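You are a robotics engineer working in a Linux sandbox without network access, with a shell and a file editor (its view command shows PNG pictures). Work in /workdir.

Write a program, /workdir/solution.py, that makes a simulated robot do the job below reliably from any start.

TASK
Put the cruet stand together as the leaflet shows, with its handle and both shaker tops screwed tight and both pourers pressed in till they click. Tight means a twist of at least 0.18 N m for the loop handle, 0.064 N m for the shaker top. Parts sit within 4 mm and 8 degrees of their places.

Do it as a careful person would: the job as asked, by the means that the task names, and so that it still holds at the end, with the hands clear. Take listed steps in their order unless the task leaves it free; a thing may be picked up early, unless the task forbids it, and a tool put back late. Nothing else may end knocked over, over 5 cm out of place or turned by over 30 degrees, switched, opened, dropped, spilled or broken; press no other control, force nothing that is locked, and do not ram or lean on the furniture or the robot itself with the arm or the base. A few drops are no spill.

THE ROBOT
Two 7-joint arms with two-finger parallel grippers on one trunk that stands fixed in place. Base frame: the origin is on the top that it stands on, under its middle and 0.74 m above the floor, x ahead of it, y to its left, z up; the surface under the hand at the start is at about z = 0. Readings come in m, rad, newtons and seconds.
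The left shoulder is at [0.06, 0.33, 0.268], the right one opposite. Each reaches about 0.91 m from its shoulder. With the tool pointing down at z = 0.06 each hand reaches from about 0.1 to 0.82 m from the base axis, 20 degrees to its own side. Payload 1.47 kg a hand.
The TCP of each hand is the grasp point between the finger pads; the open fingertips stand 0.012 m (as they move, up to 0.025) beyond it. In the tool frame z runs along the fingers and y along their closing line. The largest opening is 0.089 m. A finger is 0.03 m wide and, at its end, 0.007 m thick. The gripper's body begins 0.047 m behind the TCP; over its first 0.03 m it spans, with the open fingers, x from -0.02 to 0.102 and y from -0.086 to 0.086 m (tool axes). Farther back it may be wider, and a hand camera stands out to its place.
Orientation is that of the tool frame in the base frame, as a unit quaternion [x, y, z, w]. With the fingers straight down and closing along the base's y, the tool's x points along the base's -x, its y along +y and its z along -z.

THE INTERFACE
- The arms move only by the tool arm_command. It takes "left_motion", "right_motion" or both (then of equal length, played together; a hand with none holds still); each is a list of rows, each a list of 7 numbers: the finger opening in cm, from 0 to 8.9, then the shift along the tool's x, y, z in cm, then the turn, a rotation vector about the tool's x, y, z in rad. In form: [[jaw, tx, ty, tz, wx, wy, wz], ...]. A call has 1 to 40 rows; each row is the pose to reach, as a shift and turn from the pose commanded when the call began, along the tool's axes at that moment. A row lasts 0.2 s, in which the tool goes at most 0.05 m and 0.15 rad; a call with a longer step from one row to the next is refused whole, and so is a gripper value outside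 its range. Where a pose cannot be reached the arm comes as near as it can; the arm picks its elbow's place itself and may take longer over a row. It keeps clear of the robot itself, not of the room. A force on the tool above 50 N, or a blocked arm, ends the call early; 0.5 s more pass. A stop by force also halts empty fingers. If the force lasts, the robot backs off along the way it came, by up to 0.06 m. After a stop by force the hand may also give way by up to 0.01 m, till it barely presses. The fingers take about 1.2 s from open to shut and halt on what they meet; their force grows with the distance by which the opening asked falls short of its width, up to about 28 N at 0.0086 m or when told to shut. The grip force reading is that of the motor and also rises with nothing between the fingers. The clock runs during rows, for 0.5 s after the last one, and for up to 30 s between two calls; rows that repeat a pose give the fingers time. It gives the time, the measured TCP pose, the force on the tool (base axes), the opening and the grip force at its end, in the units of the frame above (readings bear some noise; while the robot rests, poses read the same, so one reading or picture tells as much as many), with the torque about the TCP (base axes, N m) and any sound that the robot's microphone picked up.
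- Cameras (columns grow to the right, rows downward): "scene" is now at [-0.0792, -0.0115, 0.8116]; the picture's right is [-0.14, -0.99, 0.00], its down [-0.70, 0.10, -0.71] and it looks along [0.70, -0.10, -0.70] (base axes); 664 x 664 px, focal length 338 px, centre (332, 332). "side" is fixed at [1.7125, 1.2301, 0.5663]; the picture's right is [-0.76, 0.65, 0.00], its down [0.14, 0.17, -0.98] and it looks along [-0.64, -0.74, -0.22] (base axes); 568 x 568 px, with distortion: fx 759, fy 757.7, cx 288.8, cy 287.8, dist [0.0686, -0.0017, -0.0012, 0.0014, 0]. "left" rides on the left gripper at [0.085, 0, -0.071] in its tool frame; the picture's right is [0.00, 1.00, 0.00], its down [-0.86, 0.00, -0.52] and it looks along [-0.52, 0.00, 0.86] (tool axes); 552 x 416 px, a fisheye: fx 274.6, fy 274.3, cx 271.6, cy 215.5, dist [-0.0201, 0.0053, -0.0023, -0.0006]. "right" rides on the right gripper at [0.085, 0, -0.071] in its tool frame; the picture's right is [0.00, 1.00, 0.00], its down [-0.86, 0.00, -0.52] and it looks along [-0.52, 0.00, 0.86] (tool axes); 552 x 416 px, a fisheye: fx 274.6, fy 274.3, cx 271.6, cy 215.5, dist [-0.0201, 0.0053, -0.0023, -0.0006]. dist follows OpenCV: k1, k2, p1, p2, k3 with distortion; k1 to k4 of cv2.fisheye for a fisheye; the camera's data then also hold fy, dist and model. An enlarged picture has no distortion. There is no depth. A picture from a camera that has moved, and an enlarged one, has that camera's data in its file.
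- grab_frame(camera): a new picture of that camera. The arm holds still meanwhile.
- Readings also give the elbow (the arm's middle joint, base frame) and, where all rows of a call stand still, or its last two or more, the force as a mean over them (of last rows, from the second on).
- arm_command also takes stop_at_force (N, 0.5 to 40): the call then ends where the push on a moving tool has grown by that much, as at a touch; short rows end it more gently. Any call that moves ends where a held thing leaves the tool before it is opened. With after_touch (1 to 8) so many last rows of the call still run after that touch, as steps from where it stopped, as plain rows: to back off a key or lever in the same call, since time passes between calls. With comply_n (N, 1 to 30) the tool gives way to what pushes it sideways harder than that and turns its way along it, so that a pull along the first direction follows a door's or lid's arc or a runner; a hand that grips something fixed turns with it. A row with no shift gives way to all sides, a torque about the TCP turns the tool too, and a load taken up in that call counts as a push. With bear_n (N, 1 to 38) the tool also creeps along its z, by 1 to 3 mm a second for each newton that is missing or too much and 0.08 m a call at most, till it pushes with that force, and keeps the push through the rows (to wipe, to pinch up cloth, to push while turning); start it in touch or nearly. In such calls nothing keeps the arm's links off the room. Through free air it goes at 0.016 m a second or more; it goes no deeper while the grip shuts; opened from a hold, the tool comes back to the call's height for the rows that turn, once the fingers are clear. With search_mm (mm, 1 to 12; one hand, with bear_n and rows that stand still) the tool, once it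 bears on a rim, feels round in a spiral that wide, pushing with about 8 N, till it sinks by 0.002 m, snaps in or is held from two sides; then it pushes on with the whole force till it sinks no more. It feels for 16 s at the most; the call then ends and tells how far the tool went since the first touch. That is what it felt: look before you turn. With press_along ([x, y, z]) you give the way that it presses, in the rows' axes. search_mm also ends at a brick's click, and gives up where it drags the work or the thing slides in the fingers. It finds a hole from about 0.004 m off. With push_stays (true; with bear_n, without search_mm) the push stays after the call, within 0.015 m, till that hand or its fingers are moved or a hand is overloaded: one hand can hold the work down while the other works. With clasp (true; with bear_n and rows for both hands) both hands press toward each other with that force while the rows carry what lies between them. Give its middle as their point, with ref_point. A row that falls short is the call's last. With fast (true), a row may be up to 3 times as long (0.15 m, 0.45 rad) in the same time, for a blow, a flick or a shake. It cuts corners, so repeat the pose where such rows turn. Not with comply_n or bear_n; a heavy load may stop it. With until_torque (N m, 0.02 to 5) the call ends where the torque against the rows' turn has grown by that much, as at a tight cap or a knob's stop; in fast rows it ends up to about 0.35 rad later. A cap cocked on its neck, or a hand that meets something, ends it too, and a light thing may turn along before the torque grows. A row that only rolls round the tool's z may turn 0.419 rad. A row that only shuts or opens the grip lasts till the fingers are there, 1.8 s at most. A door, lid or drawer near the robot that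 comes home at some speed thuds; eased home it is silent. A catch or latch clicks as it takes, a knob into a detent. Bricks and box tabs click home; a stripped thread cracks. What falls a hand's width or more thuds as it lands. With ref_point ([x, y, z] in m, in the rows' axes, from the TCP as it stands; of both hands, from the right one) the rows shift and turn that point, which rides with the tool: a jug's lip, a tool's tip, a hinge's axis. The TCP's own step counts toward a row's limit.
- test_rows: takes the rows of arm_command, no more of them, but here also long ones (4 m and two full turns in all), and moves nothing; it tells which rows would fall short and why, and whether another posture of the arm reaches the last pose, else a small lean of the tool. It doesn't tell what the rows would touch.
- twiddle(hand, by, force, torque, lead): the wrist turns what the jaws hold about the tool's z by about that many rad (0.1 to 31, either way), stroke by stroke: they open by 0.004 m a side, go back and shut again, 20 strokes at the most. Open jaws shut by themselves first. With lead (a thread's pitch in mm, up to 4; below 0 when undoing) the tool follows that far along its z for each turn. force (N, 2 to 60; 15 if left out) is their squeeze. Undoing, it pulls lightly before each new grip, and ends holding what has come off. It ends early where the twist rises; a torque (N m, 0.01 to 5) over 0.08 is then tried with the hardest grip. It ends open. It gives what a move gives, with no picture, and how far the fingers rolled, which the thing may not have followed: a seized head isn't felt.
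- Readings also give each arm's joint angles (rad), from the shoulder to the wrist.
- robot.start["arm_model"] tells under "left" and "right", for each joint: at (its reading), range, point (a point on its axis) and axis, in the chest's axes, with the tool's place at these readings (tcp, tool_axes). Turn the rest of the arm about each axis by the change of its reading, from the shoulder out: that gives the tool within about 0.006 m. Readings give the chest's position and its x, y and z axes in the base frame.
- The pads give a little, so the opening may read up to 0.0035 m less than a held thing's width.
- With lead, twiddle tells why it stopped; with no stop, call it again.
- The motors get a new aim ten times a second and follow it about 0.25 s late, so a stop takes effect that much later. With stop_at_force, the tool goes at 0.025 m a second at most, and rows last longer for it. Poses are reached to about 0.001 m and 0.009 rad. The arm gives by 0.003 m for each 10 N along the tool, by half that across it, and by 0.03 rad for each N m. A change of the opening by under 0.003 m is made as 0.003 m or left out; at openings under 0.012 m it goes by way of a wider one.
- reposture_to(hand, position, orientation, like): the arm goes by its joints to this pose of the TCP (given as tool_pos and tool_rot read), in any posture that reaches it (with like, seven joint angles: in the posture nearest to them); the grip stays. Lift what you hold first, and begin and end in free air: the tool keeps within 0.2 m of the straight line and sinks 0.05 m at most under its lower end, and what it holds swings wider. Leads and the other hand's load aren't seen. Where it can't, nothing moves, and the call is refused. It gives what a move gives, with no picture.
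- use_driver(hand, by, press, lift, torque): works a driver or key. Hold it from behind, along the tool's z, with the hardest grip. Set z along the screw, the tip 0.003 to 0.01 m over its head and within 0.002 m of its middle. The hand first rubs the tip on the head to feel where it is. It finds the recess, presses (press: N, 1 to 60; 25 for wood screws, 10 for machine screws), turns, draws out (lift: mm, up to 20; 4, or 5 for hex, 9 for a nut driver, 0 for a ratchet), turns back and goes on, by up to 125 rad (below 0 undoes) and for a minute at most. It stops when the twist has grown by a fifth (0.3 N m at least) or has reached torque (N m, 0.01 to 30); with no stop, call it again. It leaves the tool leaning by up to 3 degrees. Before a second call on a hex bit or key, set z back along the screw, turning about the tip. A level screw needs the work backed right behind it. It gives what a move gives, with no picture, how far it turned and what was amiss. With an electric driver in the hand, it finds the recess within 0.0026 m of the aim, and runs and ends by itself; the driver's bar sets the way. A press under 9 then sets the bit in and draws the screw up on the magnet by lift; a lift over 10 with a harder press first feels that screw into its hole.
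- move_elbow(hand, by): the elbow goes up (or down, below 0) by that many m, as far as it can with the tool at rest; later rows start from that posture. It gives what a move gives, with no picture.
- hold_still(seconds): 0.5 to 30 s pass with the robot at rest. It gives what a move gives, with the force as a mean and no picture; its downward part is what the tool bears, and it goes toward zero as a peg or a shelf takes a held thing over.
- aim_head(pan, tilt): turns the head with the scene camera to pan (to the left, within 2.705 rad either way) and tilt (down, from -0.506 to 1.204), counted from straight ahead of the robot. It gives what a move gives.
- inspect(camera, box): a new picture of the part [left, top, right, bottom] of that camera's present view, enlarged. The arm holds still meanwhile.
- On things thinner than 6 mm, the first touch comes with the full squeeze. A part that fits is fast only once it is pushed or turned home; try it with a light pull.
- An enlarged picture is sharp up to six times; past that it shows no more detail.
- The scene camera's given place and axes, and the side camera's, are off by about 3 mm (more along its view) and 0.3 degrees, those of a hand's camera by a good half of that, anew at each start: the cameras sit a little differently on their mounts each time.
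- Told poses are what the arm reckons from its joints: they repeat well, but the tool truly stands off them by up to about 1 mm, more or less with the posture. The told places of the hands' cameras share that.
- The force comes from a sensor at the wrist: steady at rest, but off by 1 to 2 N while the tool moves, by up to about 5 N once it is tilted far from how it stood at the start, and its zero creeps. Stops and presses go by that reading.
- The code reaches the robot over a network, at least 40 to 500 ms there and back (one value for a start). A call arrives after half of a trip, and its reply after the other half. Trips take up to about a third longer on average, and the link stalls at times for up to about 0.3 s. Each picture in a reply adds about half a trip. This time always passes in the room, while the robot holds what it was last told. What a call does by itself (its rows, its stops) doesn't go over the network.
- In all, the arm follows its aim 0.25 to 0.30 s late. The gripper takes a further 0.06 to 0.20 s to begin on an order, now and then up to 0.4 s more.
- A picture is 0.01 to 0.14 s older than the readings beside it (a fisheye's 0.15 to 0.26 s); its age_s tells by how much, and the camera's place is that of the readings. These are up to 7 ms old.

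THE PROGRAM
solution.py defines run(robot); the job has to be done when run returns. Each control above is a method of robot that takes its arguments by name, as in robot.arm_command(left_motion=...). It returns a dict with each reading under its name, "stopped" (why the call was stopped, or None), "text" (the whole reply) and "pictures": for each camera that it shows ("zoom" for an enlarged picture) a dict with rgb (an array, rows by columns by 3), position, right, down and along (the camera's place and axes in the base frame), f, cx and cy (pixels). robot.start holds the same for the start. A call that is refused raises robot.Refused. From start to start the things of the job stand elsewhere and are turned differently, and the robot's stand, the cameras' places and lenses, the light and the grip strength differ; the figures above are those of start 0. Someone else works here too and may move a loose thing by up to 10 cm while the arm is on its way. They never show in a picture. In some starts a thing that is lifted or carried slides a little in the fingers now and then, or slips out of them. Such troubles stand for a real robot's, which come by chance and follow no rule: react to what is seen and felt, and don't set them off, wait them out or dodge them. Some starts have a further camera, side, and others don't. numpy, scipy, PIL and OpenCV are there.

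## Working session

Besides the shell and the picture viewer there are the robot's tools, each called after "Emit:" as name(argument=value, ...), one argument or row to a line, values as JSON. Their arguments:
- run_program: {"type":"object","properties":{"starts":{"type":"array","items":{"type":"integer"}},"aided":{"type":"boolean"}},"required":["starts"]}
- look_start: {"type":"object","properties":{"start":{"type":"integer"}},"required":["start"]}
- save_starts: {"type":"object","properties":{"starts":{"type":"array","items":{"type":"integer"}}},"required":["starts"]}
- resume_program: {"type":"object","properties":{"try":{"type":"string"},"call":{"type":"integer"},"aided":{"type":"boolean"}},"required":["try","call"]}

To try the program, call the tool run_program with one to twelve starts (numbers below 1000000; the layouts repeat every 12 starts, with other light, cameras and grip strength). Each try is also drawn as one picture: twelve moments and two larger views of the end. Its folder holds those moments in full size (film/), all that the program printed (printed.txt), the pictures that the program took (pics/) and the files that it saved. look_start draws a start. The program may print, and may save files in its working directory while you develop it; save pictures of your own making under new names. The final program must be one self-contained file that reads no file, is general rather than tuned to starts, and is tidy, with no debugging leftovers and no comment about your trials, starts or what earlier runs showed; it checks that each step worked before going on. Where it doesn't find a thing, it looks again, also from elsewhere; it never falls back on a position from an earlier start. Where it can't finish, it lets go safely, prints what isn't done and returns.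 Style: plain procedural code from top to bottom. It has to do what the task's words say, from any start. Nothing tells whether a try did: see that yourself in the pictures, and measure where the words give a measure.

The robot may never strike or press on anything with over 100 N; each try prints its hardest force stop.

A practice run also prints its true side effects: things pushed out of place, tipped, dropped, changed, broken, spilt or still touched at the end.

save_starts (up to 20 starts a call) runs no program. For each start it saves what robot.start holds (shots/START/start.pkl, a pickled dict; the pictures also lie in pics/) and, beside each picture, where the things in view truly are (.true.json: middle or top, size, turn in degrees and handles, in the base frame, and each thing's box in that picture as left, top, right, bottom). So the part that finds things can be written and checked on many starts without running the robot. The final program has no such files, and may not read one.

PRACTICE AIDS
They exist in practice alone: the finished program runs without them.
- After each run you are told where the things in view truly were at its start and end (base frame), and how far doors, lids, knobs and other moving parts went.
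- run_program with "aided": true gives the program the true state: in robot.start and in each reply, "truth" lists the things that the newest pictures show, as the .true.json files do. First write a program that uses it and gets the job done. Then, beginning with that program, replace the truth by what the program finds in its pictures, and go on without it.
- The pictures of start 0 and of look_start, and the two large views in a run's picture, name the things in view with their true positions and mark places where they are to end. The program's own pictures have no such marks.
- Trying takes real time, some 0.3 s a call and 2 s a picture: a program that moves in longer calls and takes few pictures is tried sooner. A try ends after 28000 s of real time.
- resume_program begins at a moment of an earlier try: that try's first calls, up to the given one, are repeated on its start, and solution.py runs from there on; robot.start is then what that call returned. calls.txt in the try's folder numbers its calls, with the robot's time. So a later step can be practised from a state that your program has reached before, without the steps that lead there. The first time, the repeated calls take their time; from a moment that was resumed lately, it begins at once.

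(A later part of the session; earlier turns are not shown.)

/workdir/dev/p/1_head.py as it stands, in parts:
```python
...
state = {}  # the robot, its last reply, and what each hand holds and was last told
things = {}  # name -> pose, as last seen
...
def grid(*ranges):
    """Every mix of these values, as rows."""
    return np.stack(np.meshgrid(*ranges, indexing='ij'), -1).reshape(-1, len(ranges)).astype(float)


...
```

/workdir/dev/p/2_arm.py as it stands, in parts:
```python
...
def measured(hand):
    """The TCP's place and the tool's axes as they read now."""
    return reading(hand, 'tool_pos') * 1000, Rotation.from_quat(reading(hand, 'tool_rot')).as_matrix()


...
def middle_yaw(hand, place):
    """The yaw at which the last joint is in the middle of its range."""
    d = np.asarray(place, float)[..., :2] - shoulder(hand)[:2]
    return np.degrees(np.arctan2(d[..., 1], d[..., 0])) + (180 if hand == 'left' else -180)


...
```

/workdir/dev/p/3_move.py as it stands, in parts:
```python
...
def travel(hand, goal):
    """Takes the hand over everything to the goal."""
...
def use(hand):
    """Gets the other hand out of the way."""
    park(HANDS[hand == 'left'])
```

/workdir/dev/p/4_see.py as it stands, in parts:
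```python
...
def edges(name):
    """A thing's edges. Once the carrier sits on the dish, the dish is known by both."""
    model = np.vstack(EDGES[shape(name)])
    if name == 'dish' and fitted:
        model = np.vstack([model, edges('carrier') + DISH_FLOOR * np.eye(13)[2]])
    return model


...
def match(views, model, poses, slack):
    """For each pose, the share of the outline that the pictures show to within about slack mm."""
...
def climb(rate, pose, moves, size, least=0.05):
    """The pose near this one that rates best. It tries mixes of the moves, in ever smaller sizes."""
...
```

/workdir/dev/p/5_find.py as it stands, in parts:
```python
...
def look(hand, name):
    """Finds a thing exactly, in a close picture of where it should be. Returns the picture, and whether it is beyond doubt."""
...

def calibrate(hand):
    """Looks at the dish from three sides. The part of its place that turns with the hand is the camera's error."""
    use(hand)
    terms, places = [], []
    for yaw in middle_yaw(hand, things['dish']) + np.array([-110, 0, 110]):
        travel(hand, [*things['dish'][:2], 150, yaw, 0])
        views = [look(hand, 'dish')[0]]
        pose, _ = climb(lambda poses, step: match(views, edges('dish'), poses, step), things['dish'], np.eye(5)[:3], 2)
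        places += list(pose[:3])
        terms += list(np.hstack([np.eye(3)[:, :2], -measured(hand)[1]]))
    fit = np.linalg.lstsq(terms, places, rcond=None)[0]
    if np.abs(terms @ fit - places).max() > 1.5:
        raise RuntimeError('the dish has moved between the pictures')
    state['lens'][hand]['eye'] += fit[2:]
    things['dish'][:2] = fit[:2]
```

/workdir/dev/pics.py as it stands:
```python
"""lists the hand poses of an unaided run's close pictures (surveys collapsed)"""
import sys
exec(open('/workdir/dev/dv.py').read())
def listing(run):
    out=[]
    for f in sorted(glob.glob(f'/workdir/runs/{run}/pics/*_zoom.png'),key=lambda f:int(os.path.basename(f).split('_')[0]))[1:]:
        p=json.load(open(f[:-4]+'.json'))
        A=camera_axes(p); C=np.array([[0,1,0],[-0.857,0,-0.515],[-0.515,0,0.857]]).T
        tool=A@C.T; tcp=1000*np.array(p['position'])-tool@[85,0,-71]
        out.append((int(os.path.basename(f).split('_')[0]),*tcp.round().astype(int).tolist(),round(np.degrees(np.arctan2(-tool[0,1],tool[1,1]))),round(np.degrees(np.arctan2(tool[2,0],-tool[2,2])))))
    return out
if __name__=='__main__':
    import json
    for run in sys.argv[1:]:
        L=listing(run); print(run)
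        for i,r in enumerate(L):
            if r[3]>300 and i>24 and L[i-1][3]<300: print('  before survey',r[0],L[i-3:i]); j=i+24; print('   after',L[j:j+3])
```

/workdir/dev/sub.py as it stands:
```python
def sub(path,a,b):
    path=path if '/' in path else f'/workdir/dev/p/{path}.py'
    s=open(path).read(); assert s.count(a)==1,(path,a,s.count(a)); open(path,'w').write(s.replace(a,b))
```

```bash
cd /workdir; sed -n 1,290p dev/p/6_task.py
```

```text
# ---------------------------------------------------------------- taking and setting down

# Grips on a thing that stands: its width, the fingers' opening, the height of the TCP over its foot,
# and the pitches of the hand in the order of preference.
GRIP = {
    'dish': (9.5, 40, 75, [0]), 'carrier': (18, 40, 68, [0]), 'handle': (8, 40, 76, [0]),
    'holder': (28, 40, 63.7, [30, -30, 20, -20]), 'shaker': (32, 44, 63.7, [30, -30, 20, -20]),
    'top': (32, 44, 29.7, [30, -30]), 'cruet': (21, 34, 123, [0]), 'pourer': (24, 34, 32, [-45]),
}
# Grips on a thing that lies, from which a quarter turn stands it up: width, opening, the TCP's place along it, pitch.
TIP = {'pourer': (24, 34, 32, 45), 'top': (32, 44, 26, 60), 'shaker': (32, 44, 48, 45), 'holder': (28, 40, 48, 45),
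       'cruet': (42, 54, 66, 45), 'handle': (16, 60, 40, 48)}
# Grips on a thing that lies, from straight above: width, opening, places along it, and the pads' depth under its axis.
LIFTS = {
    'pourer': [(24, 32, (18, 11, 25, 5, 31), 3), (23.5, 32, (18, 11, 25), -3), (6, 14, (43, 48), 3), (14, 20, (-7, -9), 2.5)],
    'top': [(32, 42, (7, 0, 14), 5)], 'shaker': [(32, 42, (28, 18, 38), 5)], 'holder': [(28, 38, (28, 18, 38), 5)],
    'cruet': [(42, 52, (40, 28, 52), 5)], 'handle': [(16, 26, (24, 12), 4), (49, 60, (71.5,), 3)],
}
AROUND = np.arange(0, 360, 10.0)
DABS = 0.55 * np.sqrt(np.arange(32))[:, None] * heading(137.5 * np.arange(32))  # a spiral of places round a hole


def nearer_hand(name):
    return min(HANDS, key=lambda hand: np.linalg.norm(things[name][:2] - shoulder(hand)[:2]))


def sizes(name):
    """The width at which the thing is held as it rests now, and the opening for that."""
    return (TIP if things[name][4] > 45 else GRIP)[shape(name)][:2]


def grips(hand, name, pose, pitch):
    """The hand's poses that hold the thing, were it at this pose. If it does not stand, they can tip it up."""
    kind = shape(name)
    if pose[4] < 45:
        yaws = {'carrier': pose[3] + AROUND[::9], 'handle': pose[3] + AROUND[9::18]}.get(kind, AROUND)
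        height, aside = pose[2] + GRIP[kind][2], 24.3 * np.sin(np.radians(pitch)) * (kind == 'pourer')
    else:
        aside, pitch = TIP[kind][2:]
        height = floor(middle(name, pose)) + heading(pitch) @ [24.5, 15, 0] + 1.3
        yaws, aside = ([pose[3]], aside) if pose[4] < 135 else (AROUND, 13.7)
    return within_wrist(hand, [[*(pose[:2] + aside * heading(yaw)[:2]), height, yaw, pitch] for yaw in yaws])


def best(hand, poses, opening, points):
    """The pose with the most room, and that room. Among roomy poses the wrist's middle is preferred."""
    gaps = merit(hand, poses, opening, points)
    i = np.argmax(np.minimum(gaps, 12) - np.abs(poses[:, 3] - middle_yaw(hand, poses)) / 100 - np.arange(len(poses)) / 1000)
    return poses[i], gaps[i]


def grasp(hand, name, options, fit=None):
    """Looks at the thing twice from close by, and shuts the fingers on it at the best of options(pose)."""
    size, opening = fit or sizes(name)
    use(hand)
    grip, gap = best(hand, options(things[name]), opening, obstacles(name))
    if gap < 0.5:
        doubt(name)
        travel(hand, [*things[name][:2], 210, middle_yaw(hand, things[name]), 0])
        look(hand, name)
        raise RuntimeError(f'there is no room to take the {name}')
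    # A part in its seat is found by what it sits on, unless the camera looks straight down on it.
    shown = SEATS[name][0] if seated(name) and grip[4] < 15 else name
    # A standing loop shows its yaw only when it is seen face on.
    aside = np.copysign(90, middle_yaw(hand, grip) - grip[3]) * (shown == 'handle' and things[name][4] < 45)
    state['jaw'][hand] = state['opening'] = opening
    travel(hand, grip + [0, 0, 60, aside, 0])
    for turned, height in ((aside, 55), (0, 35)):
        sure = look(hand, shown)[1]
        poses = options(things[name])
        grip = poses[np.argmin(np.linalg.norm(poses - grip, axis=1))]
        glide(hand, [grip + [0, 0, 55, turned, 0], grip + [0, 0, height, turned, 0]])
    state['rest'] = reading(hand, 'ft_force'), reading(hand, 'ft_torque')
    move(hand, grip, step=6, stop_at_force=6)
    if actual(hand)[2] > grip[2] + 2 or not -4 < set_jaws(hand, 0) - size < 2.5:
        state['failed'].append(grip)
        if not sure or width(hand) < 1:
            doubt(name)
        raise RuntimeError(f'the fingers did not get hold of the {name}')


def hold(hand, name):
    """Notes how the hand holds the thing, which the fingers have set in their middle."""
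    pose, grip = things[name], state['pose'][hand]
    tcp, tool = measured(hand)
    state['held'][hand] = dict(name=name, origin=grip, foot=(pose[:3] - tcp) @ tool * [1, 0, 1],
                               axes=tool.T @ turn(grip[3] if is_round(name, pose[4]) else pose[3], pose[4]))
    state.update(loose=None, fallen={})


def carried(hand, pose):
    """The pose of what the hand holds, were the hand at this pose."""
    held, tool = state['held'][hand], tool_axes(pose)
    axes = tool @ held['axes']
    yaw = np.degrees(np.arctan2(-axes[0, 1], axes[1, 1]))
    tilt = np.degrees(np.arctan2(axes[:, 2] @ heading(yaw), axes[2, 2]))
    return np.array([*(pose[:3] + tool @ held['foot']), yaw + 180 * (tilt < -45), abs(tilt)])


def check_hold(hand):
    """Looks at what the hand holds, for how far it has slid down and how far aside the camera takes it to be."""
    held = state['held'][hand]
    name, pose = held['name'], carried(hand, actual(hand))
    tcp, tool = measured(hand)
    pose[:3] = tcp + tool @ held['foot']
    view = photo(hand, middle(name, pose), 110 if name == 'carrier' else 55)
    model = in_sight(view, edges(name), pose, fingers(hand))
    moves = [[*tool[:, 1], 0, 0]]
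    if name != 'handle':  # its loop is seen edge on, which does not show its height
        moves.append([0, 0, 1, 0, 0])
        poses = pose + grid([0], [0], np.arange(-SLIDE[name], 2), [0], [0])
        pose = poses[np.argmax(match([view], model, poses, 0.8))]
    pose, rate = climb(lambda poses, step: match([view], model, poses, step), pose, moves, 0.8)
    if rate > 0.25:
        held['foot'] = (pose[:3] - tcp) @ tool


def carrying_to(hand, place, yaw, pitch):
    """The hand's pose, at this yaw and pitch, that brings the foot of what it holds to the place."""
    foot = tool_axes([0, 0, 0, yaw, pitch]) @ state['held'][hand]['foot']
    return np.array([*(np.asarray(place)[:3] - foot), yaw, pitch])


def lower(hand, goal, clear, force=5):
    """Goes down to the goal, feeling its way for the last clear mm. Returns how far over the goal it is stopped."""
    glide(hand, raised(goal, clear))
    move(hand, raised(goal, -3), step=force / 2, stop_at_force=force)
    return actual(hand)[2] - goal[2]


def release(hand):
    state['held'][hand] = None
    set_jaws(hand, state['opening'])
    glide(hand, raised(actual(hand), 60), step=15)


def let_go(hand):
    """After a mishap: puts back what the hand still holds, opens it and lifts it clear."""
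    held = state['held'][hand]
    if held and width(hand) > 1:
        if not held.get('returned'):
            held['returned'] = True
            travel(hand, raised(held['origin'], SLIDE[held['name']] + 14))
        move(hand, [*state['pose'][hand][:2], held['origin'][2] - 3, *state['pose'][hand][3:]], step=3, stop_at_force=5)
    state['held'][hand] = None
    if state['jaw'][hand] == 0:
        set_jaws(hand, state['opening'])
    if state['pose'][hand][2] < 220:
        move(hand, raised(actual(hand), 60), step=5, stop_at_force=8)


# ---------------------------------------------------------------- things that lie, or stand in a tight place

def open_spots(hand, points):
    """A few places that are well clear of these points and handy for the hand, the best one first."""
    homes = np.array([things[n] for n in things if shape(n) in ('tray', 'dish')])
    spots = grid(homes[:, 0].mean() + np.arange(-90, 121, 15), np.arange(homes[:, 1].min() - 120, homes[:, 1].max() + 121, 15))
    far = np.linalg.norm(spots - [500, 0.75 * shoulder(hand)[1]], axis=1)
    rates = np.minimum(cKDTree(points[:, :2]).query(spots)[0], 70) - far / 30
    chosen = []
    for _ in range(10):
        chosen.append(spots[np.argmax(rates)])
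        rates[np.linalg.norm(spots - chosen[-1], axis=1) < 50] = -np.inf
    return chosen


def put_down(hand, name):
    """Sets the part that has just been taken down in the open, turned as far toward its usual rest as the wrist allows."""
    hold(hand, name)
    pitches = np.arange(-45, 61)
    tilts = np.array([carried(hand, np.array([0, 0, 0, 0, pitch]))[4] for pitch in pitches])
    height, tilt = min(RESTS[shape(name)], key=lambda rest: max(np.abs(tilts - rest[1]).min(), 3))
    pitch = pitches[np.argmin(np.abs(tilts - tilt))]
    points = obstacles(name)
    body = np.vstack([load(hand), hand_skin(hand_boxes(width(hand))[:1], 8)])
    plans = []
    for spot in open_spots(hand, points):
        for goal in within_wrist(hand, [[*spot, 0, yaw, pitch] for yaw in AROUND[::2]]):
            goal[:2] += spot - middle(name, carried(hand, goal))[:2]
            goal[2] = floor(spot) - (body @ tool_axes(goal)[2]).min()
            pose = np.array([*carried(hand, goal)[:2], floor(spot) + height, carried(hand, goal)[3], tilt])
            gap = merit(hand, goal, state['opening'], points)[0]
            if tilt > 45 and gap > 0:  # it has to be taken again
                gap = min(gap, merit(hand, grips(hand, name, pose, 0), TIP[shape(name)][1], points).max())
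            plans.append((min(gap, 15) - abs(goal[3] - state['pose'][hand][3]) / 100, gap, goal, pose))
        _, gap, goal, pose = max(plans, key=lambda plan: plan[0])
        if gap > 6:
            break
    if gap < 0.5:
        raise RuntimeError(f'there is no room to put the {name} down')
    travel(hand, raised(goal, SLIDE[name] + 14))
    lower(hand, goal, SLIDE[name])
    things[name] = pose
    release(hand)
    look(hand, name)


def roll_clear(hand, name):
    """Rolls a lying thing under the shut fingertips, to the side where it has more room. It goes half as far as they do."""
    size, _, places, _ = LIFTS[shape(name)][0]
    crown = np.array([0, 0, places[0]])
    tree = cKDTree(obstacles(name)[:, :2])
    sides = things[name][3] + np.array([90, -90])
    way = max(heading(sides), key=lambda way: tree.query((placed(crown, things[name]) + 20 * way)[:2])[0])
    grasp(hand, name, lambda pose: within_wrist(
        hand, [[*(placed(crown, pose) - 9 * way + [0, 0, size / 2 + 26]), yaw, 0] for yaw in sides]), (0, 0))
    push(hand, [0, 0, 7], state['rest'][0])
    start = state['pose'][hand]
    move(hand, start + [*(36 * way), 0, 0], step=4, stop_at_force=12)
    things[name] = things[name] + (state['pose'][hand] - start) * [0.5, 0.5, 0, 0, 0]
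    release(hand)
    look(hand, name)


def take_lying(hand, name):
    """Takes a lying thing from straight above, after rolling it clear if there is no room for the fingers."""
    def options(pose, places, depth):
        return within_wrist(hand, [[*(placed(np.array([0, 0, along]), pose) + [0, 0, 24.3 - depth]), pose[3] + flip, 0]
                                   for along in places for flip in (0, 180)])
    lifts = LIFTS[shape(name)]
    for rolls_left in (2, 1, 0):
        # A grip over the axis stays above the rims, wherever they are, and so needs less room.
        gaps = [best(hand, options(things[name], places, depth), opening, obstacles(name))[1] * (4 if depth < 0 else 1)
                for _, opening, places, depth in lifts]
        if max(gaps) > 2.5 or not rolls_left:
            break
        roll_clear(hand, name)
    size, opening, *where = lifts[np.argmax(np.minimum(gaps, 4))]
    grasp(hand, name, lambda pose: options(pose, *where), (size, opening))


def from_above(hand, name, pose):
    """Upright grips on a thing that stands either way up, also with the thing off the middle of the pads."""
    poses = grips(hand, name, np.array([*pose[:2], floor(pose), 0, 0]), 0)
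    return np.array([grip + [*(by * heading(grip[3])), 0, 0] for by in (0, 7, -7) for grip in poses])


def make_ready(hand, name):
    """Moves a part from a tight place into the open, and stands it up. A pourer is tipped up only on its way."""
    for moves in range(3):
        pose, points, pitches = things[name], obstacles(name), GRIP[shape(name)][3]
        gap = max(best(hand, grips(hand, name, pose, pitch), sizes(name)[1], points)[1] for pitch in pitches)
        tight = gap < 3 and not moves
        if leans(name, pose) or tight and not is_round(name, pose[4]) and pose[4] > 5:
            take_lying(hand, name)
        elif tight and pitches[0]:
            grasp(hand, name, lambda pose: from_above(hand, name, pose))
        elif pose[4] > 45 and shape(name) != 'pourer':
            grasp(hand, name, lambda pose: grips(hand, name, pose, 0))
        else:
            return
        put_down(hand, name)


# ---------------------------------------------------------------- the stand as a whole

def tighten_handle(hand, force):
    """Turns the handle on a degree at a time and returns the twist. A loop that is nearly in line is brought into line."""
    push(hand, [0, 0, force], state['rest'][0])
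    most = 0
    for _ in range(32):
        send(hand, state['pose'][hand] - [0, 0, 0, 1, 0])
        most = max(most, (reading(hand, 'ft_torque') - state['rest'][1])[2])
        askew = 'handle' not in fitted and 3 < wrap(state['pose'][hand][3] - things['dish'][3], 180) < 27
        if most > (0.7 if askew else 0.28):
            break
    return most


def leave_handle(hand):
    """Lets go of the handle and looks where the stand is. The fingers tell the loop's yaw better than a picture does."""
    yaw = actual(hand)[3] + 90
    set_jaws(hand, 14)
    release(hand)
    look(hand, 'dish')
    things['handle'][2:4] = 74, yaw


def turn_stand(hand, by):
    """Lifts the stand just off the table by its handle, and turns it."""
    def options(pose):
        poses = grips(hand, 'handle', pose, 0)
        return poses[[np.argmin(np.abs(poses[:, 3] + by / 2 - middle_yaw(hand, pose)))]]
    grasp(hand, 'handle', options)
    start = state['pose'][hand]
    move(hand, raised(start, 9), step=3)
    weight = (state['rest'][0] - reading(hand, 'ft_force'))[2]
    stopped = weight < 4 or move(hand, start + [0, 0, 9, by, 0], swing=6, until_torque=0.15)
```

```bash
cd /workdir; python3 - <<'E'
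exec(open('/workdir/dev/sub.py').read())
s=open('/workdir/dev/p/5_find.py').read()
old=s[s.index('def calibrate(hand):'):]
new='''def calibrate(hand):
    """Looks at the dish until three views agree. The part of its place that turns with the hand is the camera's error."""
    use(hand)
    model, terms, places = edges('dish'), [], []
    for yaw in middle_yaw(hand, things['dish']) + np.array([-110, 0, 110, -80, 30, 130]):
        travel(hand, [*things['dish'][:2], 150, yaw, 0])
        views = [look(hand, 'dish')[0]]
        poses = things['dish'] + grid(*[np.arange(-7, 8)] * 3, [0], [0])
        pose = poses[np.argmax(match(views, model, poses, 0.6))]
        pose, _ = climb(lambda poses, step: match(views, model, poses, step), pose, np.eye(5)[:3], 0.5)
        places = places[-6:] + list(pose[:3])
        terms = terms[-6:] + list(np.hstack([np.eye(3)[:, :2], -measured(hand)[1]]))
        fit = np.linalg.lstsq(terms, places, rcond=None)[0]
        if len(places) == 9 and np.abs(terms @ fit - places).max() < 1.5:
            state['lens'][hand]['eye'] += fit[2:]
            things['dish'][:2] = fit[:2]
            return
    raise RuntimeError('the pictures do not agree on where the dish is')
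'''
sub('5_find',old,new)
E
sed -n 290,572p dev/p/6_task.py
```

```text
    stopped = weight < 4 or move(hand, start + [0, 0, 9, by, 0], swing=6, until_torque=0.15)
    move(hand, [*start[:2], start[2] - 3, state['pose'][hand][3], 0], step=2, stop_at_force=16)
    if stopped or by > 0:  # if the stand has brushed the table, that may have loosened the handle
        for force in (8, 12, 16, 20):
            if tighten_handle(hand, force) > 0.25:
                break
    note('dish', things['dish'] + [0, 0, 0, actual(hand)[3] - start[3], 0])
    leave_handle(hand)
    if stopped:
        raise RuntimeError('the stand did not turn freely')


def present(hand, rate, enough):
    """Turns the stand, if need be, till rate() finds enough room for the work at hand."""
    rates, kept = [], dict(things)
    for by in sorted(range(-160, 181, 20), key=abs):
        note('dish', things['dish'] + [0, 0, 0, by, 0])
        rates.append((min(rate(), enough), -abs(by), by))
        things.update(kept)
        if rates[-1][0] >= enough or 'handle' not in fitted:
            break
    by = max(rates)[2]
    parts = int(np.ceil(abs(by) / 120))
    for _ in range(parts):
        turn_stand(hand, by / parts)


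def plan_setting(hand, name):
    """The hand's pose that sets the part in its seat, at a pitch at which it can be taken too, and the room."""
    _, opening, _, pitches = GRIP[shape(name)]
    points = obstacles(name, SEATS[name][0])
    plans = []
    for pitch in pitches:
        goal, gap = best(hand, grips(hand, name, seat_pose(name), pitch), opening, points[points[:, 2] > 40])
        if gap > 0:
            taking = best(hand, grips(hand, name, things[name], pitch), sizes(name)[1], obstacles(name))[1]
            # The part comes in over the handle, and the arm must not be stretched out up there.
            high = raised([goal], 190 - seat_pose(name)[2])
            joints, short = follow(hand, postures(hand, high)[0], high, 0)
            gap = min(gap, taking + 3, 10 * joints[0, 3] if short[0] < 1 else 2)
        plans.append((min(gap, 6), -len(plans), goal))
        if gap >= 6:
            break
    gap, _, goal = max(plans)
    return goal, gap


def feel_for_seat(hand, goal, sunk, force):
    """Dabs round a rim with what the hand holds, till it sinks to less than sunk mm over the goal."""
    for aside in DABS:
        pose = actual(hand)
        if pose[2] - goal[2] < sunk:
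            break
        dab = goal + [*aside, 0, 0]
        glide(hand, [raised(pose, 3), [*dab[:2], pose[2] + 3, *dab[3:]]], step=2)
        move(hand, raised(dab, -3), step=force / 2, stop_at_force=force)


def deliver(hand, name, yaw, pitch):
    """Carries the part over its seat, looks at the part and the seat once more, and lowers it into that seat."""
    base, _, entry = SEATS[name]
    clear = entry + SLIDE[name] + 8
    hold(hand, name)
    lookout = carrying_to(hand, raised(seat_pose(name), clear), yaw, pitch)
    if base != 'dish':
        lookout[:3] += 35 * heading(yaw) if pitch > 0 else [0, 0, 55]
        lookout = best(hand, lookout + grid([0], [0], [0, 25, 50, 75], [0], [0]), width(hand), obstacles(name))[0]
    travel(hand, lookout)
    check_hold(hand)
    look(hand, base)
    goal = carrying_to(hand, seat_pose(name), yaw, pitch)
    if base != 'dish' and pitch > 0:
        travel(hand, raised(goal, clear))
    sunk, force = min(entry * 0.55, 16), 5 if base == 'dish' else 3
    lower(hand, goal, clear, force)
    feel_for_seat(hand, goal, sunk, force)
    # A threaded part that sinks no deeper anywhere has slid in the fingers, and its thread has caught.
    if actual(hand)[2] - goal[2] > (SLIDE[name] if shape(name) in ('handle', 'top') else sunk):
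        raise RuntimeError(f'the {name} does not go into its seat')
    if name == 'handle' and actual(hand)[2] - goal[2] < -2:
        raise RuntimeError('the handle misses the stud')
    if actual(hand)[2] - goal[2] > 1.5:
        move(hand, [*actual(hand)[:2], *raised(goal, -3)[2:]], step=2, stop_at_force=5)
    things[name] = pose = np.array([*seat_pose(name)[:3], carried(hand, goal)[3], 0])
    state.update(loose=name, turned=0.0, sunk=0.0)
    release(hand)
    look(hand, name)
    if not seated(name):
        doubt(name)
        raise RuntimeError(f'the {name} is not in its seat')
    if name == 'handle':  # the stud centres it better than a picture shows
        things[name] = pose


def insert(name):
    """Sets a part loosely in its seat, unless it is there already."""
    if not seated(name):
        hand = nearer_hand(name)
        make_ready(hand, name)
        present(hand, lambda: plan_setting(hand, name)[1], 5)
        goal, gap = plan_setting(hand, name)
        if gap < 0.5:
            raise RuntimeError(f'there is no room to set the {name}')
        grasp(hand, name, lambda pose: grips(hand, name, pose, goal[4]))
        deliver(hand, name, *goal[3:])


def hand_at_stand():
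    """The hand that has worked last."""
    return min(HANDS, key=lambda hand: np.linalg.norm(state['pose'][hand][:2] - things['dish'][:2]))


# ---------------------------------------------------------------- the steps

def square_up(hand):
    """Takes the dish's square post anew till the opening shows that the pads lie on its faces."""
    way = 1
    for _ in range(6):
        before = width(hand)
        off = np.degrees(np.arcsin(np.clip((before / 8.1) ** 2 - 1, 0, 1))) / 2
        if off < 3:
            return
        set_jaws(hand, 24)
        glide(hand, state['pose'][hand] + [0, 0, 0, way * off, 0])
        if set_jaws(hand, 0) > before + 0.2:
            way = -way
    raise RuntimeError('the fingers do not lie square on the post')


def place_dish():
    """Sets the dish where both hands can work on it and get round it, with its post at a known yaw."""
    hand = nearer_hand('dish')
    points = obstacles('dish')
    spots = grid(np.arange(470, 561, 10), np.arange(-200, 201, 10), [0])
    free = cKDTree(points[points[:, 2] < 30, :2]).query(spots[:, :2])[0]
    spot = spots[np.argmin(np.linalg.norm(spots - [500, 10, 0], axis=1) + 10 * np.maximum(0, 138 - free))]
    grasp(hand, 'dish', lambda pose: grips(hand, 'dish', pose, 0)[::9])
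    square_up(hand)
    hold(hand, 'dish')
    goal = carrying_to(hand, spot, state['pose'][hand][3] + wrap(10 - state['pose'][hand][3], 90), 0)
    travel(hand, raised(goal, SLIDE['dish'] + 4))
    if lower(hand, goal, SLIDE['dish']) > SLIDE['dish'] - 2:
        raise RuntimeError('the dish does not come down on the table')
    things['dish'] = np.array([*spot, 190, 0])
    release(hand)
    look(hand, 'dish')
    state['site'] = things['dish'][:2].copy()


def fit_carrier():
    if not seated('carrier'):
        # The post's yaw holds only as long as nothing has moved or touched the dish.
        if np.linalg.norm(things['dish'][:2] - state.pop('site', np.inf)) > 8:
            place_dish()
            del state['site']
        hand = nearer_hand('carrier')

        def options(pose):
            poses = grips(hand, 'carrier', pose, 0)
            return poses[np.abs(poses[:, 3] + wrap(things['dish'][3] - pose[3]) - middle_yaw(hand, things['dish'])) < 140]
        grasp(hand, 'carrier', options)
        deliver(hand, 'carrier', state['pose'][hand][3] + wrap(things['dish'][3] - things['carrier'][3]), 0)
    things['dish'][3] = things['carrier'][3]
    fitted.append('carrier')


def fit_handle():
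    things.setdefault('socket 3', things['handle'] * [1, 1, 1, 0, 0])  # the one in which the handle stands
    insert('handle')
    hand = hand_at_stand()
    grasp(hand, 'handle', lambda pose: grips(hand, 'handle', pose, 0))
    goal, last = state['pose'][hand].copy(), middle_yaw(hand, things['dish']) - 90
    force, twist = 5, 0
    for _ in range(16):
        move(hand, [*goal[:2], goal[2] - 2, *state['pose'][hand][3:]])
        goal[2:4] = goal[2] - (state['pose'][hand][3] - last) / 360, last
        stopped = move(hand, raised(goal, -2), until_torque=0.1)
        if stopped:
            force = min(force + 5, 20)
            twist = tighten_handle(hand, force)
        things['handle'][2:4] = max(74, goal[2] - GRIP['handle'][2]), actual(hand)[3] + 90
        if twist > 0.25:
            break
        if not stopped:
            move(hand, goal)
            set_jaws(hand, 68)
            glide(hand, goal + [0, 0, 0, 180, 0], swing=23)
            if set_jaws(hand, 0) < 1:
                doubt('handle')
                raise RuntimeError('the handle has come off the stud')
    else:
        raise RuntimeError('the handle does not come tight')
    leave_handle(hand)
    fitted.append('handle')


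def fill_ring(name):
    insert(name)
    fitted.append(name)


def stroke_range(hand, name):
    """The widest run of poses, counter-clockwise, through which the hand can turn a top on its shaker."""
    runs = [[]]
    for pitch in GRIP['top'][3]:
        poses = grips(hand, name, raised(seat_pose(name), -4), pitch)
        poses = poses[np.argsort(poses[:, 3])]
        runs.append([])
        for pose, gap in zip(poses, merit(hand, poses, 40, obstacles(name, SEATS[name][0]), lift=14)):
            runs[-1].append(pose) if gap > 2.5 else runs.append([])
    return np.array(max(runs, key=len))


def fit_top(name):
    """Screws a top down. The push keeps the shaker from turning along till the twist is about twice what is asked."""
    insert(name)
    hand = hand_at_stand()
    present(hand, lambda: len(stroke_range(hand, name)), 9)
    run = stroke_range(hand, name)
    if len(run) < 4:
        raise RuntimeError(f'there is no room to turn the {name}')
    grasp(hand, name, lambda pose: np.array([[*pose[:2], pose[2] + GRIP['top'][2], *grip[3:]] for grip in run]))
    entry, first, last = state['pose'][hand], run[-1, 3], run[0, 3]
    tight, limit = False, state['turned'] + 1400
    while not tight and state['turned'] < limit:
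        start, press = state['pose'][hand], 8 if state['turned'] < 1000 else 12
        move(hand, raised(start, -press))
        height = actual(hand)[2]
        stopped = move(hand, [*start[:2], start[2] - press, last, start[4]], until_torque=0.09)
        stroke = start[3] - actual(hand)[3]
        state['turned'] += max(stroke, 10)
        state['sunk'] += height - actual(hand)[2]
        tight = stopped and state['sunk'] > 3 and state['turned'] > (600 if stroke < 50 else 900)
        if not stopped:
            move(hand, raised(state['pose'][hand], press))
        things[name][2] = seat_pose(name)[2] - min(6, state['turned'] / 130)
        set_jaws(hand, 40)
        glide(hand, [*entry[:2], things[name][2] + GRIP['top'][2] + 2, first, entry[4]])
        set_jaws(hand, 0)
    goal = state['pose'][hand]
    push(hand, [0, 0, 13], state['rest'][0])
    move(hand, [*state['pose'][hand][:3], min(entry[3], first - 30), entry[4]], swing=4)
    move(hand, raised(actual(hand), -1))
    set_jaws(hand, 40)
    glide(hand, [*goal[:3], *entry[3:]])
    release(hand)
    look(hand, name)
    if not tight:
        raise RuntimeError(f'the {name} does not come tight')
    fitted.append(name)


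def fit_pourer(name):
    """Sets a pourer in its cruet's neck, and presses on its collar, with the spout between the fingers, till it clicks."""
    state['snapped'] = False
    insert(name)
    hand, cruet = hand_at_stand(), SEATS[name][0]

    def plan():
        poses = within_wrist(hand, [[*raised(things[name], 50)[:3], yaw, 0] for yaw in AROUND])
        return best(hand, poses, 12, obstacles(name, cruet))
    present(hand, lambda: plan()[1], 5)
    goal, gap = plan()
    if gap < 0.5:
        raise RuntimeError(f'there is no room to press the {name}')
    use(hand)
    state['jaw'][hand] = 12
    travel(hand, raised(goal, 55))
    look(hand, name)
    goal[:2] = things[name][:2]
    rest = reading(hand, 'ft_force')
    if abs(lower(hand, raised(goal, -4), 45) - 4) > 4:
        doubt(name)
        raise RuntimeError(f'the fingers did not come down on the collar of the {name}')
    for force in (10, 17, 24, 31, 38):
        if not state['snapped']:
            push(hand, [0, 0, force], rest)
    move(hand, raised(actual(hand), 10))
    glide(hand, raised(goal, 55))
    look(hand, name)
    if not state['snapped']:
        raise RuntimeError(f'the {name} did not click')
    fitted.append(name)
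```

```bash
cd /workdir; python3 dev/pics.py 078_start180 078_start181; sed -n 110,206p dev/p/2_arm.py; cat dev/p/3_move.py
```

```text
078_start180
  before survey 285 [(272, 452, -81, 130, 0, -20), (277, 548, 106, 127, 160, -20), (279, 548, 104, 123, 160, -20)]
   after [(322, 640, 83, 129, -150, -20), (325, 640, 82, 122, -150, -20), (331, 544, -66, 126, -160, -20)]
078_start181
  before survey 399 [(383, 552, 117, 148, -150, -30), (388, 566, 393, 93, -120, 30), (390, 565, 395, 88, -120, 30)]
   after [(436, 621, 468, 94, -170, 0), (438, 620, 469, 88, -170, 0), (449, 505, 362, 94, -180, 0)]
  before survey 676 [(658, 607, 580, 100, 175, 0), (660, 607, 580, 94, 176, 0), (670, 492, 356, 102, -120, 0)]
   after [(711, 488, 350, 93, -120, 45), (713, 488, 351, 88, -120, 45), (720, 500, 35, 227, 90, -45)]
    wanted = tool_axes(poses)
    for left in range(rounds, -1, -1):
        tcp, tool, points, axes = forward(hand, joints)
        miss = np.hstack([poses[:, :3] - tcp, 300 * Rotation.from_matrix(wanted @ tool.transpose(0, 2, 1)).as_rotvec()])
        if left:
            gain = np.concatenate([np.cross(axes, tcp[:, None] - points), 300 * axes], 2)
            step = (gain @ np.linalg.solve(gain.transpose(0, 2, 1) @ gain + 100 * np.eye(6), miss[..., None]))[..., 0]
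            step /= np.maximum(1, np.abs(step).max(1, keepdims=True) / 0.4)
            joints = np.clip(joints + step, low + 0.1, high - 0.1)
    return joints, np.linalg.norm(miss, axis=1)


def postures(hand, poses, swivel=0):
    """Elbow-up joint angles for these poses, and whether each pose is reached with room to spare.

    With a swivel, in rad, the shoulder faces farther inward and the upper arm rolls outward.
    """
    poses = np.atleast_2d(poses)
    side = 1 if hand == 'left' else -1
    middle = middle_yaw(hand, poses)
    joints = np.tile([0, 0.1, 0, 1.8, 0, 1.2, 0], (len(poses), 1))
    joints[:, 0] = swivel - side * np.radians(wrap(middle - 180))
    joints[:, 2] = -swivel
    joints[:, 6] = side * np.radians(np.clip(poses[:, 3] - middle, -150, 150))
    for share in (0, 0.35, 0.7):
        joints, _ = follow(hand, joints, poses * [1, 1, 1, 1, share], 3)
    joints, short = follow(hand, joints, poses, 6)
    return joints, (short < 0.5) & (np.abs(joints[:, 3] - 1.85) < 1) & (joints[:, 5] > 0.25) & (np.abs(joints[:, 6]) < 2.7)


def arm_room(hand, joints):
    """The gap between the arm and the leaflet. The upper arm bulges to the inner side, next to the shoulder."""
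    if 'leaflet' not in things:
        return np.full(len(joints), 100.0)
    _, _, points, axes = forward(hand, joints)
    upper = axes[:, 2] * np.sign(((points[:, 3] - points[:, 1]) * axes[:, 2]).sum(1, keepdims=True))
    facing = heading(np.degrees(joints[:, 0]) * (-1 if hand == 'left' else 1))
    inward = np.cross(facing, [0, 0, 1 if hand == 'left' else -1])
    balls = [points[:, 1] + a * upper + max(0, 69 - 0.38 * a) * inward for a in range(5, 240, 26)]
    balls += list(np.linspace(points[:, 3], points[:, 5], 8))
    return cKDTree(placed(skin('leaflet'), things['leaflet'])).query(np.array(balls))[0].min(0) - 70


def hand_boxes(opening):
    """Boxes round the gripper, as rows of x, |y| and height over the TCP, each from and to."""
    o = opening / 2
    t = 55 - np.sqrt(55 ** 2 - (o - 8.5) ** 2)
    return np.array([
        (-15, 15, o, o + 8, t - 24.5, t - 16), (-16, 16, o, o + 15, t - 16, t + 14),
        (-13, 13, 0, o + 27, t + 14, t + 25), (-13, 13, 0, 0.8 * o + 43, t + 25, 40),
        (-13, 13, 0, 0.67 * o + 57, 40, 78), (-28, 30, 0, 52, 47, 80), (-38, 38, 0, 52, 80, 150),
        (-56, -33, 0, 17, 81, 118), (72, 107, 0, 25, 64, 100), (37, 92, 0, 20, 88, 130),
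        (-45, 45, 0, 45, 150, 290)])


def hand_skin(boxes, step):
    """Points in and on these boxes of the gripper, in the tool's frame."""
    half = np.vstack([grid(*[line([a], [b], step)[:, 0] for a, b in box.reshape(3, 2)]) for box in boxes])
    return np.vstack([half * [1, 1, -1], half * [1, -1, -1]])


def load(hand):
    """Points on what the hand holds, in the tool's frame."""
    held = state['held'][hand]
    return skin(held['name']) @ held['axes'].T + held['foot'] if held else np.zeros((0, 3))


def room(poses, opening, points):
    """The gap between the gripper at each pose and the nearest of the points, or the floor under its body."""
    poses = np.atleast_2d(poses)
    boxes = hand_boxes(opening)
    gaps = []
    for pose in poses:
        axes = tool_axes(pose)
        local = (points - pose[:3]) @ axes * [1, 1, -1]
        local[:, 1] = np.abs(local[:, 1])
        local = local[(np.abs(local - [25, 0, 130]) < [125, 130, 200]).all(1)][:, None]
        outside = np.maximum(np.maximum(boxes[:, 0::2] - local, local - boxes[:, 1::2]), 0)
        low = pose[2] + np.minimum(boxes[5:, 0] * axes[2, 0], boxes[5:, 1] * axes[2, 0]) - boxes[5:, 4] * axes[2, 2]
        gaps.append(min(np.sqrt((outside ** 2).sum(-1).min(initial=40 ** 2)), low.min() - TRAY_FLOOR))
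    return np.array(gaps)


def merit(hand, poses, opening, points, lift=112):
    """The least gap on the way straight down to each pose; -100 out of reach, and next to none where it has failed."""
    poses = np.atleast_2d(poses)
    gaps = np.full(len(poses), 40.0)
    swivels = np.clip(np.abs(poses[:, 1]) / 400 - 0.2, 0, 0.9)  # out at its side, the arm can turn away from the leaflet
    for height in (0, max(lift - 14, 30)):
        good = postures(hand, raised(poses, height))[1]
        gaps = np.minimum(gaps, np.where(good, arm_room(hand, postures(hand, raised(poses, height), swivels)[0]), -100))
    for failed in state['failed']:
        gaps = np.where((np.abs(poses - failed)[:, [0, 1, 3, 4]] < [12, 12, 25, 25]).all(1), np.minimum(gaps, 0.6), gaps)
    for height in np.arange(0, lift + 1, 14):
        good = gaps > 0
        gaps[good] = np.minimum(gaps[good], room(raised(poses[good], height), opening, points))
    return gaps


# ---------------------------------------------------------------- moves

def send(hand, poses, **options):
    """Plays the poses as one call, and keeps track of the pose that the arm has been told."""
    poses = np.atleast_2d(poses)
    place, axes = state['aim'][hand]
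    turns = Rotation.from_matrix(axes.T @ tool_axes(poses)).as_rotvec()
    rows = np.hstack([np.full((len(poses), 1), state['jaw'][hand] / 10), (poses[:, :3] - place) @ axes / 10, turns])
    stopped = call('arm_command', **{f'{hand}_motion': rows.tolist()}, **options)['stopped']
    state['pose'][hand] = poses[-1]
    state['aim'][hand] = poses[-1, :3], tool_axes(poses[-1])
    if stopped:
        state['pose'][hand] = poses[len(poses) // 2]
        state['pose'][hand] = actual(hand)
        state['aim'][hand] = measured(hand)
    if state['held'][hand] and state['jaw'][hand] == 0 and width(hand) < 1:
        name = state['held'][hand]['name']
        state['fallen'] = {name: state['pose'][hand][:2]}
        raise RuntimeError(f'the {name} has slipped out of the fingers')
    return stopped


def move(hand, goal, step=35, swing=8, **options):
    """Goes to the goal, or along a list of them, by at most step mm and swing degrees a row.

    Returns why it stopped, if it did.
    """
    corners = np.vstack([state['pose'][hand], goal])
    spans = np.diff(corners, axis=0)
    rows = np.maximum(np.linalg.norm(spans[:, :3], axis=1) / step, np.linalg.norm(spans[:, 3:], axis=1) / swing)
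    rows = np.cumsum(np.append(0, rows + 1e-9))
    ticks = np.linspace(0, rows[-1], int(np.ceil(rows[-1])) + 1)[1:]
    poses = np.column_stack([np.interp(ticks, rows, column) for column in corners.T])
    while len(poses):
        count = min(39, 1 + np.argmax(np.append(np.abs(poses[1:, 3] - state['pose'][hand][3]) > 185, True)))
        stopped = send(hand, np.vstack([poses[:count], poses[count - 1]]), **options)
        if stopped:
            return stopped
        poses = poses[count:]
    return None


def glide(hand, goal, step=35, swing=8):
    """A move through free air. Where the hand ends tells how far off the told pose has crept."""
    stopped = move(hand, goal, step, swing)
    place, axes = measured(hand)
    aim_place, aim_axes = state['aim'][hand]
    off = np.linalg.norm(place - aim_place)
    share = 1 if off > 1.5 else 0.3
    twist = Rotation.from_matrix(axes @ aim_axes.T).as_rotvec()
    state['aim'][hand] = aim_place + share * (place - aim_place), Rotation.from_rotvec(share * twist).as_matrix() @ aim_axes
    if stopped or off > 25:
        state['pose'][hand] = actual(hand)
        raise RuntimeError(f'the {hand} hand did not get where it should: {stopped or "it fell short"}')
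    if off > 1.5:
        move(hand, state['pose'][hand])


def set_jaws(hand, opening):
    """Opens or shuts the fingers; returns the opening that they reach."""
    state['jaw'][hand] = opening
    call('arm_command', **{f'{hand}_motion': [[opening / 10, 0, 0, 0, 0, 0, 0]] * 2})
    return width(hand)


def push(hand, force, rest):
    """Presses till the force on the tool reads about that much more than at rest."""
    for _ in range(5):
        lack = force - (reading(hand, 'ft_force') - rest)
        if abs(lack[2]) < 1.2 and np.abs(lack[:2]).max() < 2:
            break
        move(hand, state['pose'][hand] - [*np.clip(lack * [0.25, 0.25, 0.65], -9, 9), 0, 0], step=4)


def routes(hand, start, goal):
    """Level ways from start to goal: straight or bent, with the hand turning early, late or all along."""
    t = np.linspace(0, 1, 48)[:, None]
    early, late = np.minimum(2 * t, 1), np.maximum(2 * t - 1, 0)
    across = np.cross([0, 0, 1], goal[:3] - start[:3])[:2] / max(np.linalg.norm(goal[:2] - start[:2]), 1)
    half = (start[:2] + goal[:2]) / 2
    hub = (shoulder(hand) - 480 * heading(middle_yaw(hand, half)))[:2]
    ways = []
    for bend in [half + side * across for side in (0, 50, -50, 110, -110)] + [hub]:
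        for share in (t, early, late, np.clip(3 * t - 1, 0, 1)):
            way = start + share * (goal - start)
            way[:, :2] = start[:2] + early * (bend - start[:2]) + late * (goal[:2] - bend)
            ways.append(way)
            if not state['held'][hand] or start[4] * goal[4] < -100:
                ways.append(np.hstack([way[:, :4], start[4] * np.maximum(1 - 3 * t, 0) + goal[4] * np.maximum(3 * t - 2, 0)]))
    return np.array(ways)


def clear_heights(hand, ways):
    """How high the hand has to be along each way, for itself and its load to pass over everything."""
    held = state['held'][hand]
    other = HANDS[hand == 'left']
    points = np.vstack([obstacles(held and held['name']), placed(circle(60, 500), [*state['pose'][other][:3], 0, 0])])
    corner, cell = np.array([-200, -1100]), 4
    heights = np.full((350, 550), DISH_FLOOR, np.float32)
    np.maximum.at(heights, tuple(((points[:, :2] - corner) // cell).astype(int).T), points[:, 2])
    heights = cv2.dilate(heights, cv2.getStructuringElement(cv2.MORPH_ELLIPSE, (7, 7)))
    body = np.vstack([hand_skin(hand_boxes(max(state['jaw'][hand], width(hand))), 20), load(hand)[::3]])
    margin = SLIDE[held['name']] + 3 if held else 18
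    needs = []
    for way in ways:
        swept = body @ tool_axes(way).transpose(0, 2, 1)
        cells = np.clip((swept[..., :2] + way[:, None, :2] - corner) // cell, 0, np.array(heights.shape) - 1).astype(int)
        needs.append((heights[cells[..., 0], cells[..., 1]] - swept[..., 2]).max(1) + margin)
    return np.array(needs)


def plan_way(hand, goal):
    """The lowest way to the goal that clears everything, and by how much the arm fails on it."""
    start = actual(hand)
    ways = routes(hand, start, goal)
    lengths = np.linalg.norm(np.diff(ways[..., :2], axis=1), axis=2).sum(1)
    # A load is carried low. Each way is also tried high up, where the wrist is bent more and does not flip.
    levels = np.append(np.minimum(0 if state['held'][hand] else 170, lengths), np.full(len(ways), 250))
    ways, needs, lengths = [np.concatenate([rows, rows]) for rows in (ways, clear_heights(hand, ways), lengths)]
    count = ways.shape[1]
    needs[:, count // 4:-count // 4] = np.maximum(needs[:, count // 4:-count // 4], levels[:, None])
    needs[:, 0], needs[:, -1] = np.maximum(needs[:, 0], start[2]), np.maximum(needs[:, -1], goal[2])
    ramps = np.maximum(np.abs(np.arange(count)[:, None] - np.arange(count)) - 1, 0) * 12
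    needs = (needs[:, None] - ramps).max(2)
    ways[..., 2] = np.minimum(np.maximum.accumulate(needs, 1), np.maximum.accumulate(needs[:, ::-1], 1)[:, ::-1])
    ways = np.concatenate([np.linspace(start, ways[:, 0], 4, axis=1), ways, np.linspace(ways[:, -1], goal, 4, axis=1)], 1)
    joints = [np.tile(reading(hand, 'joint angles'), (len(ways), 1))]
    faults = np.zeros(len(ways))
    for poses in ways.transpose(1, 0, 2):
        angles, short = follow(hand, joints[-1], poses, 2)
        faults = np.max([faults, short - 2, 50 * (np.abs(angles - joints[-1]).max(1) - 0.6)], 0)
        joints.append(angles)
    joints = np.array(joints)
    gaps = arm_room(hand, joints.reshape(-1, 7)).reshape(joints.shape[:2])
    faults = np.maximum(faults, np.minimum(gaps[0], 0) - gaps.min(0))
    strain = 60 * np.maximum(0.9 - joints[..., 3].min(0), 0) + 3 * np.maximum(12 - gaps.min(0), 0)
    strain += 60 * np.maximum(np.abs(joints[-1, :, 2]) - 0.4, 0) + 800 * np.maximum(0.3 - joints[..., 5].min(0), 0)
    best = np.argmin(ways[..., 2].mean(1) + lengths / 10 + strain + 50 * faults)
    return ways[best], faults[best]


def set_elbow(hand, goal):
    """Lifts the hand and sets the arm's posture anew, if that has wandered or would do badly on the way to the goal."""
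    pose = raised(state['pose'][hand], max(0, 260 - state['pose'][hand][2]))
    swivels = np.arange(0, 1.3, 0.3)
    starts, good = postures(hand, np.tile(pose, (len(swivels), 1)), swivels)
    joints = np.vstack([reading(hand, 'joint angles'), starts])
    wandered, flipped = np.abs(joints[0] - joints[1])[[2, 4]] > [0.3, 1.5]
    gaps = 12
    for passed in line(pose, goal, 15):
        joints, short = follow(hand, joints, np.tile(passed, (len(joints), 1)), 3)
        gaps = np.minimum(gaps, np.minimum(arm_room(hand, joints), 12) - np.minimum(short, 30))
    keep = 8 if state['held'][hand] else 2 - 5 * wandered - 50 * flipped
    choice = np.argmax(gaps + [keep, *np.where(good, -swivels, -np.inf)])
    if choice:
        glide(hand, pose)
        reply = call('reposture_to', hand=hand, position=(pose[:3] / 1000).tolist(), like=starts[choice - 1].tolist(),
                     orientation=Rotation.from_matrix(tool_axes(pose)).as_quat().tolist())
        state['aim'][hand] = measured(hand) if reply['stopped'] else (pose[:3], tool_axes(pose))


def travel(hand, goal):
    """Takes the hand over everything to the goal."""
    goal = np.asarray(goal, float)
    if np.abs(goal - state['pose'][hand]).max() < 12:
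        return glide(hand, goal)
    set_elbow(hand, goal)
    way, fault = plan_way(hand, goal)
    if fault > 6:
        state['failed'].append(goal)
        raise RuntimeError(f'the {hand} hand has no way to where it should go')
    if not state['held'][hand]:
        return glide(hand, way, 45)
    before = width(hand)
    glide(hand, way[3], 10)  # the arm cuts corners, and a load has to be up before it goes sideways
    if width(hand) < before - 2:
        raise RuntimeError(f'the {state["held"][hand]["name"]} has slipped down in the fingers')
    glide(hand, way[3:], 25)


def station(hand, y):
    """A pose high over the table, from which the hand's camera looks down on it."""
    side = 1 if hand == 'left' else -1
    return np.array([470, y * side, 340, 180 * side, 15.0])


def park(hand):
    if np.abs(state['pose'][hand] - station(hand, 480)).max() > 5:
        travel(hand, station(hand, 480))


def use(hand):
    """Gets the other hand out of the way."""
    park(HANDS[hand == 'left'])
```

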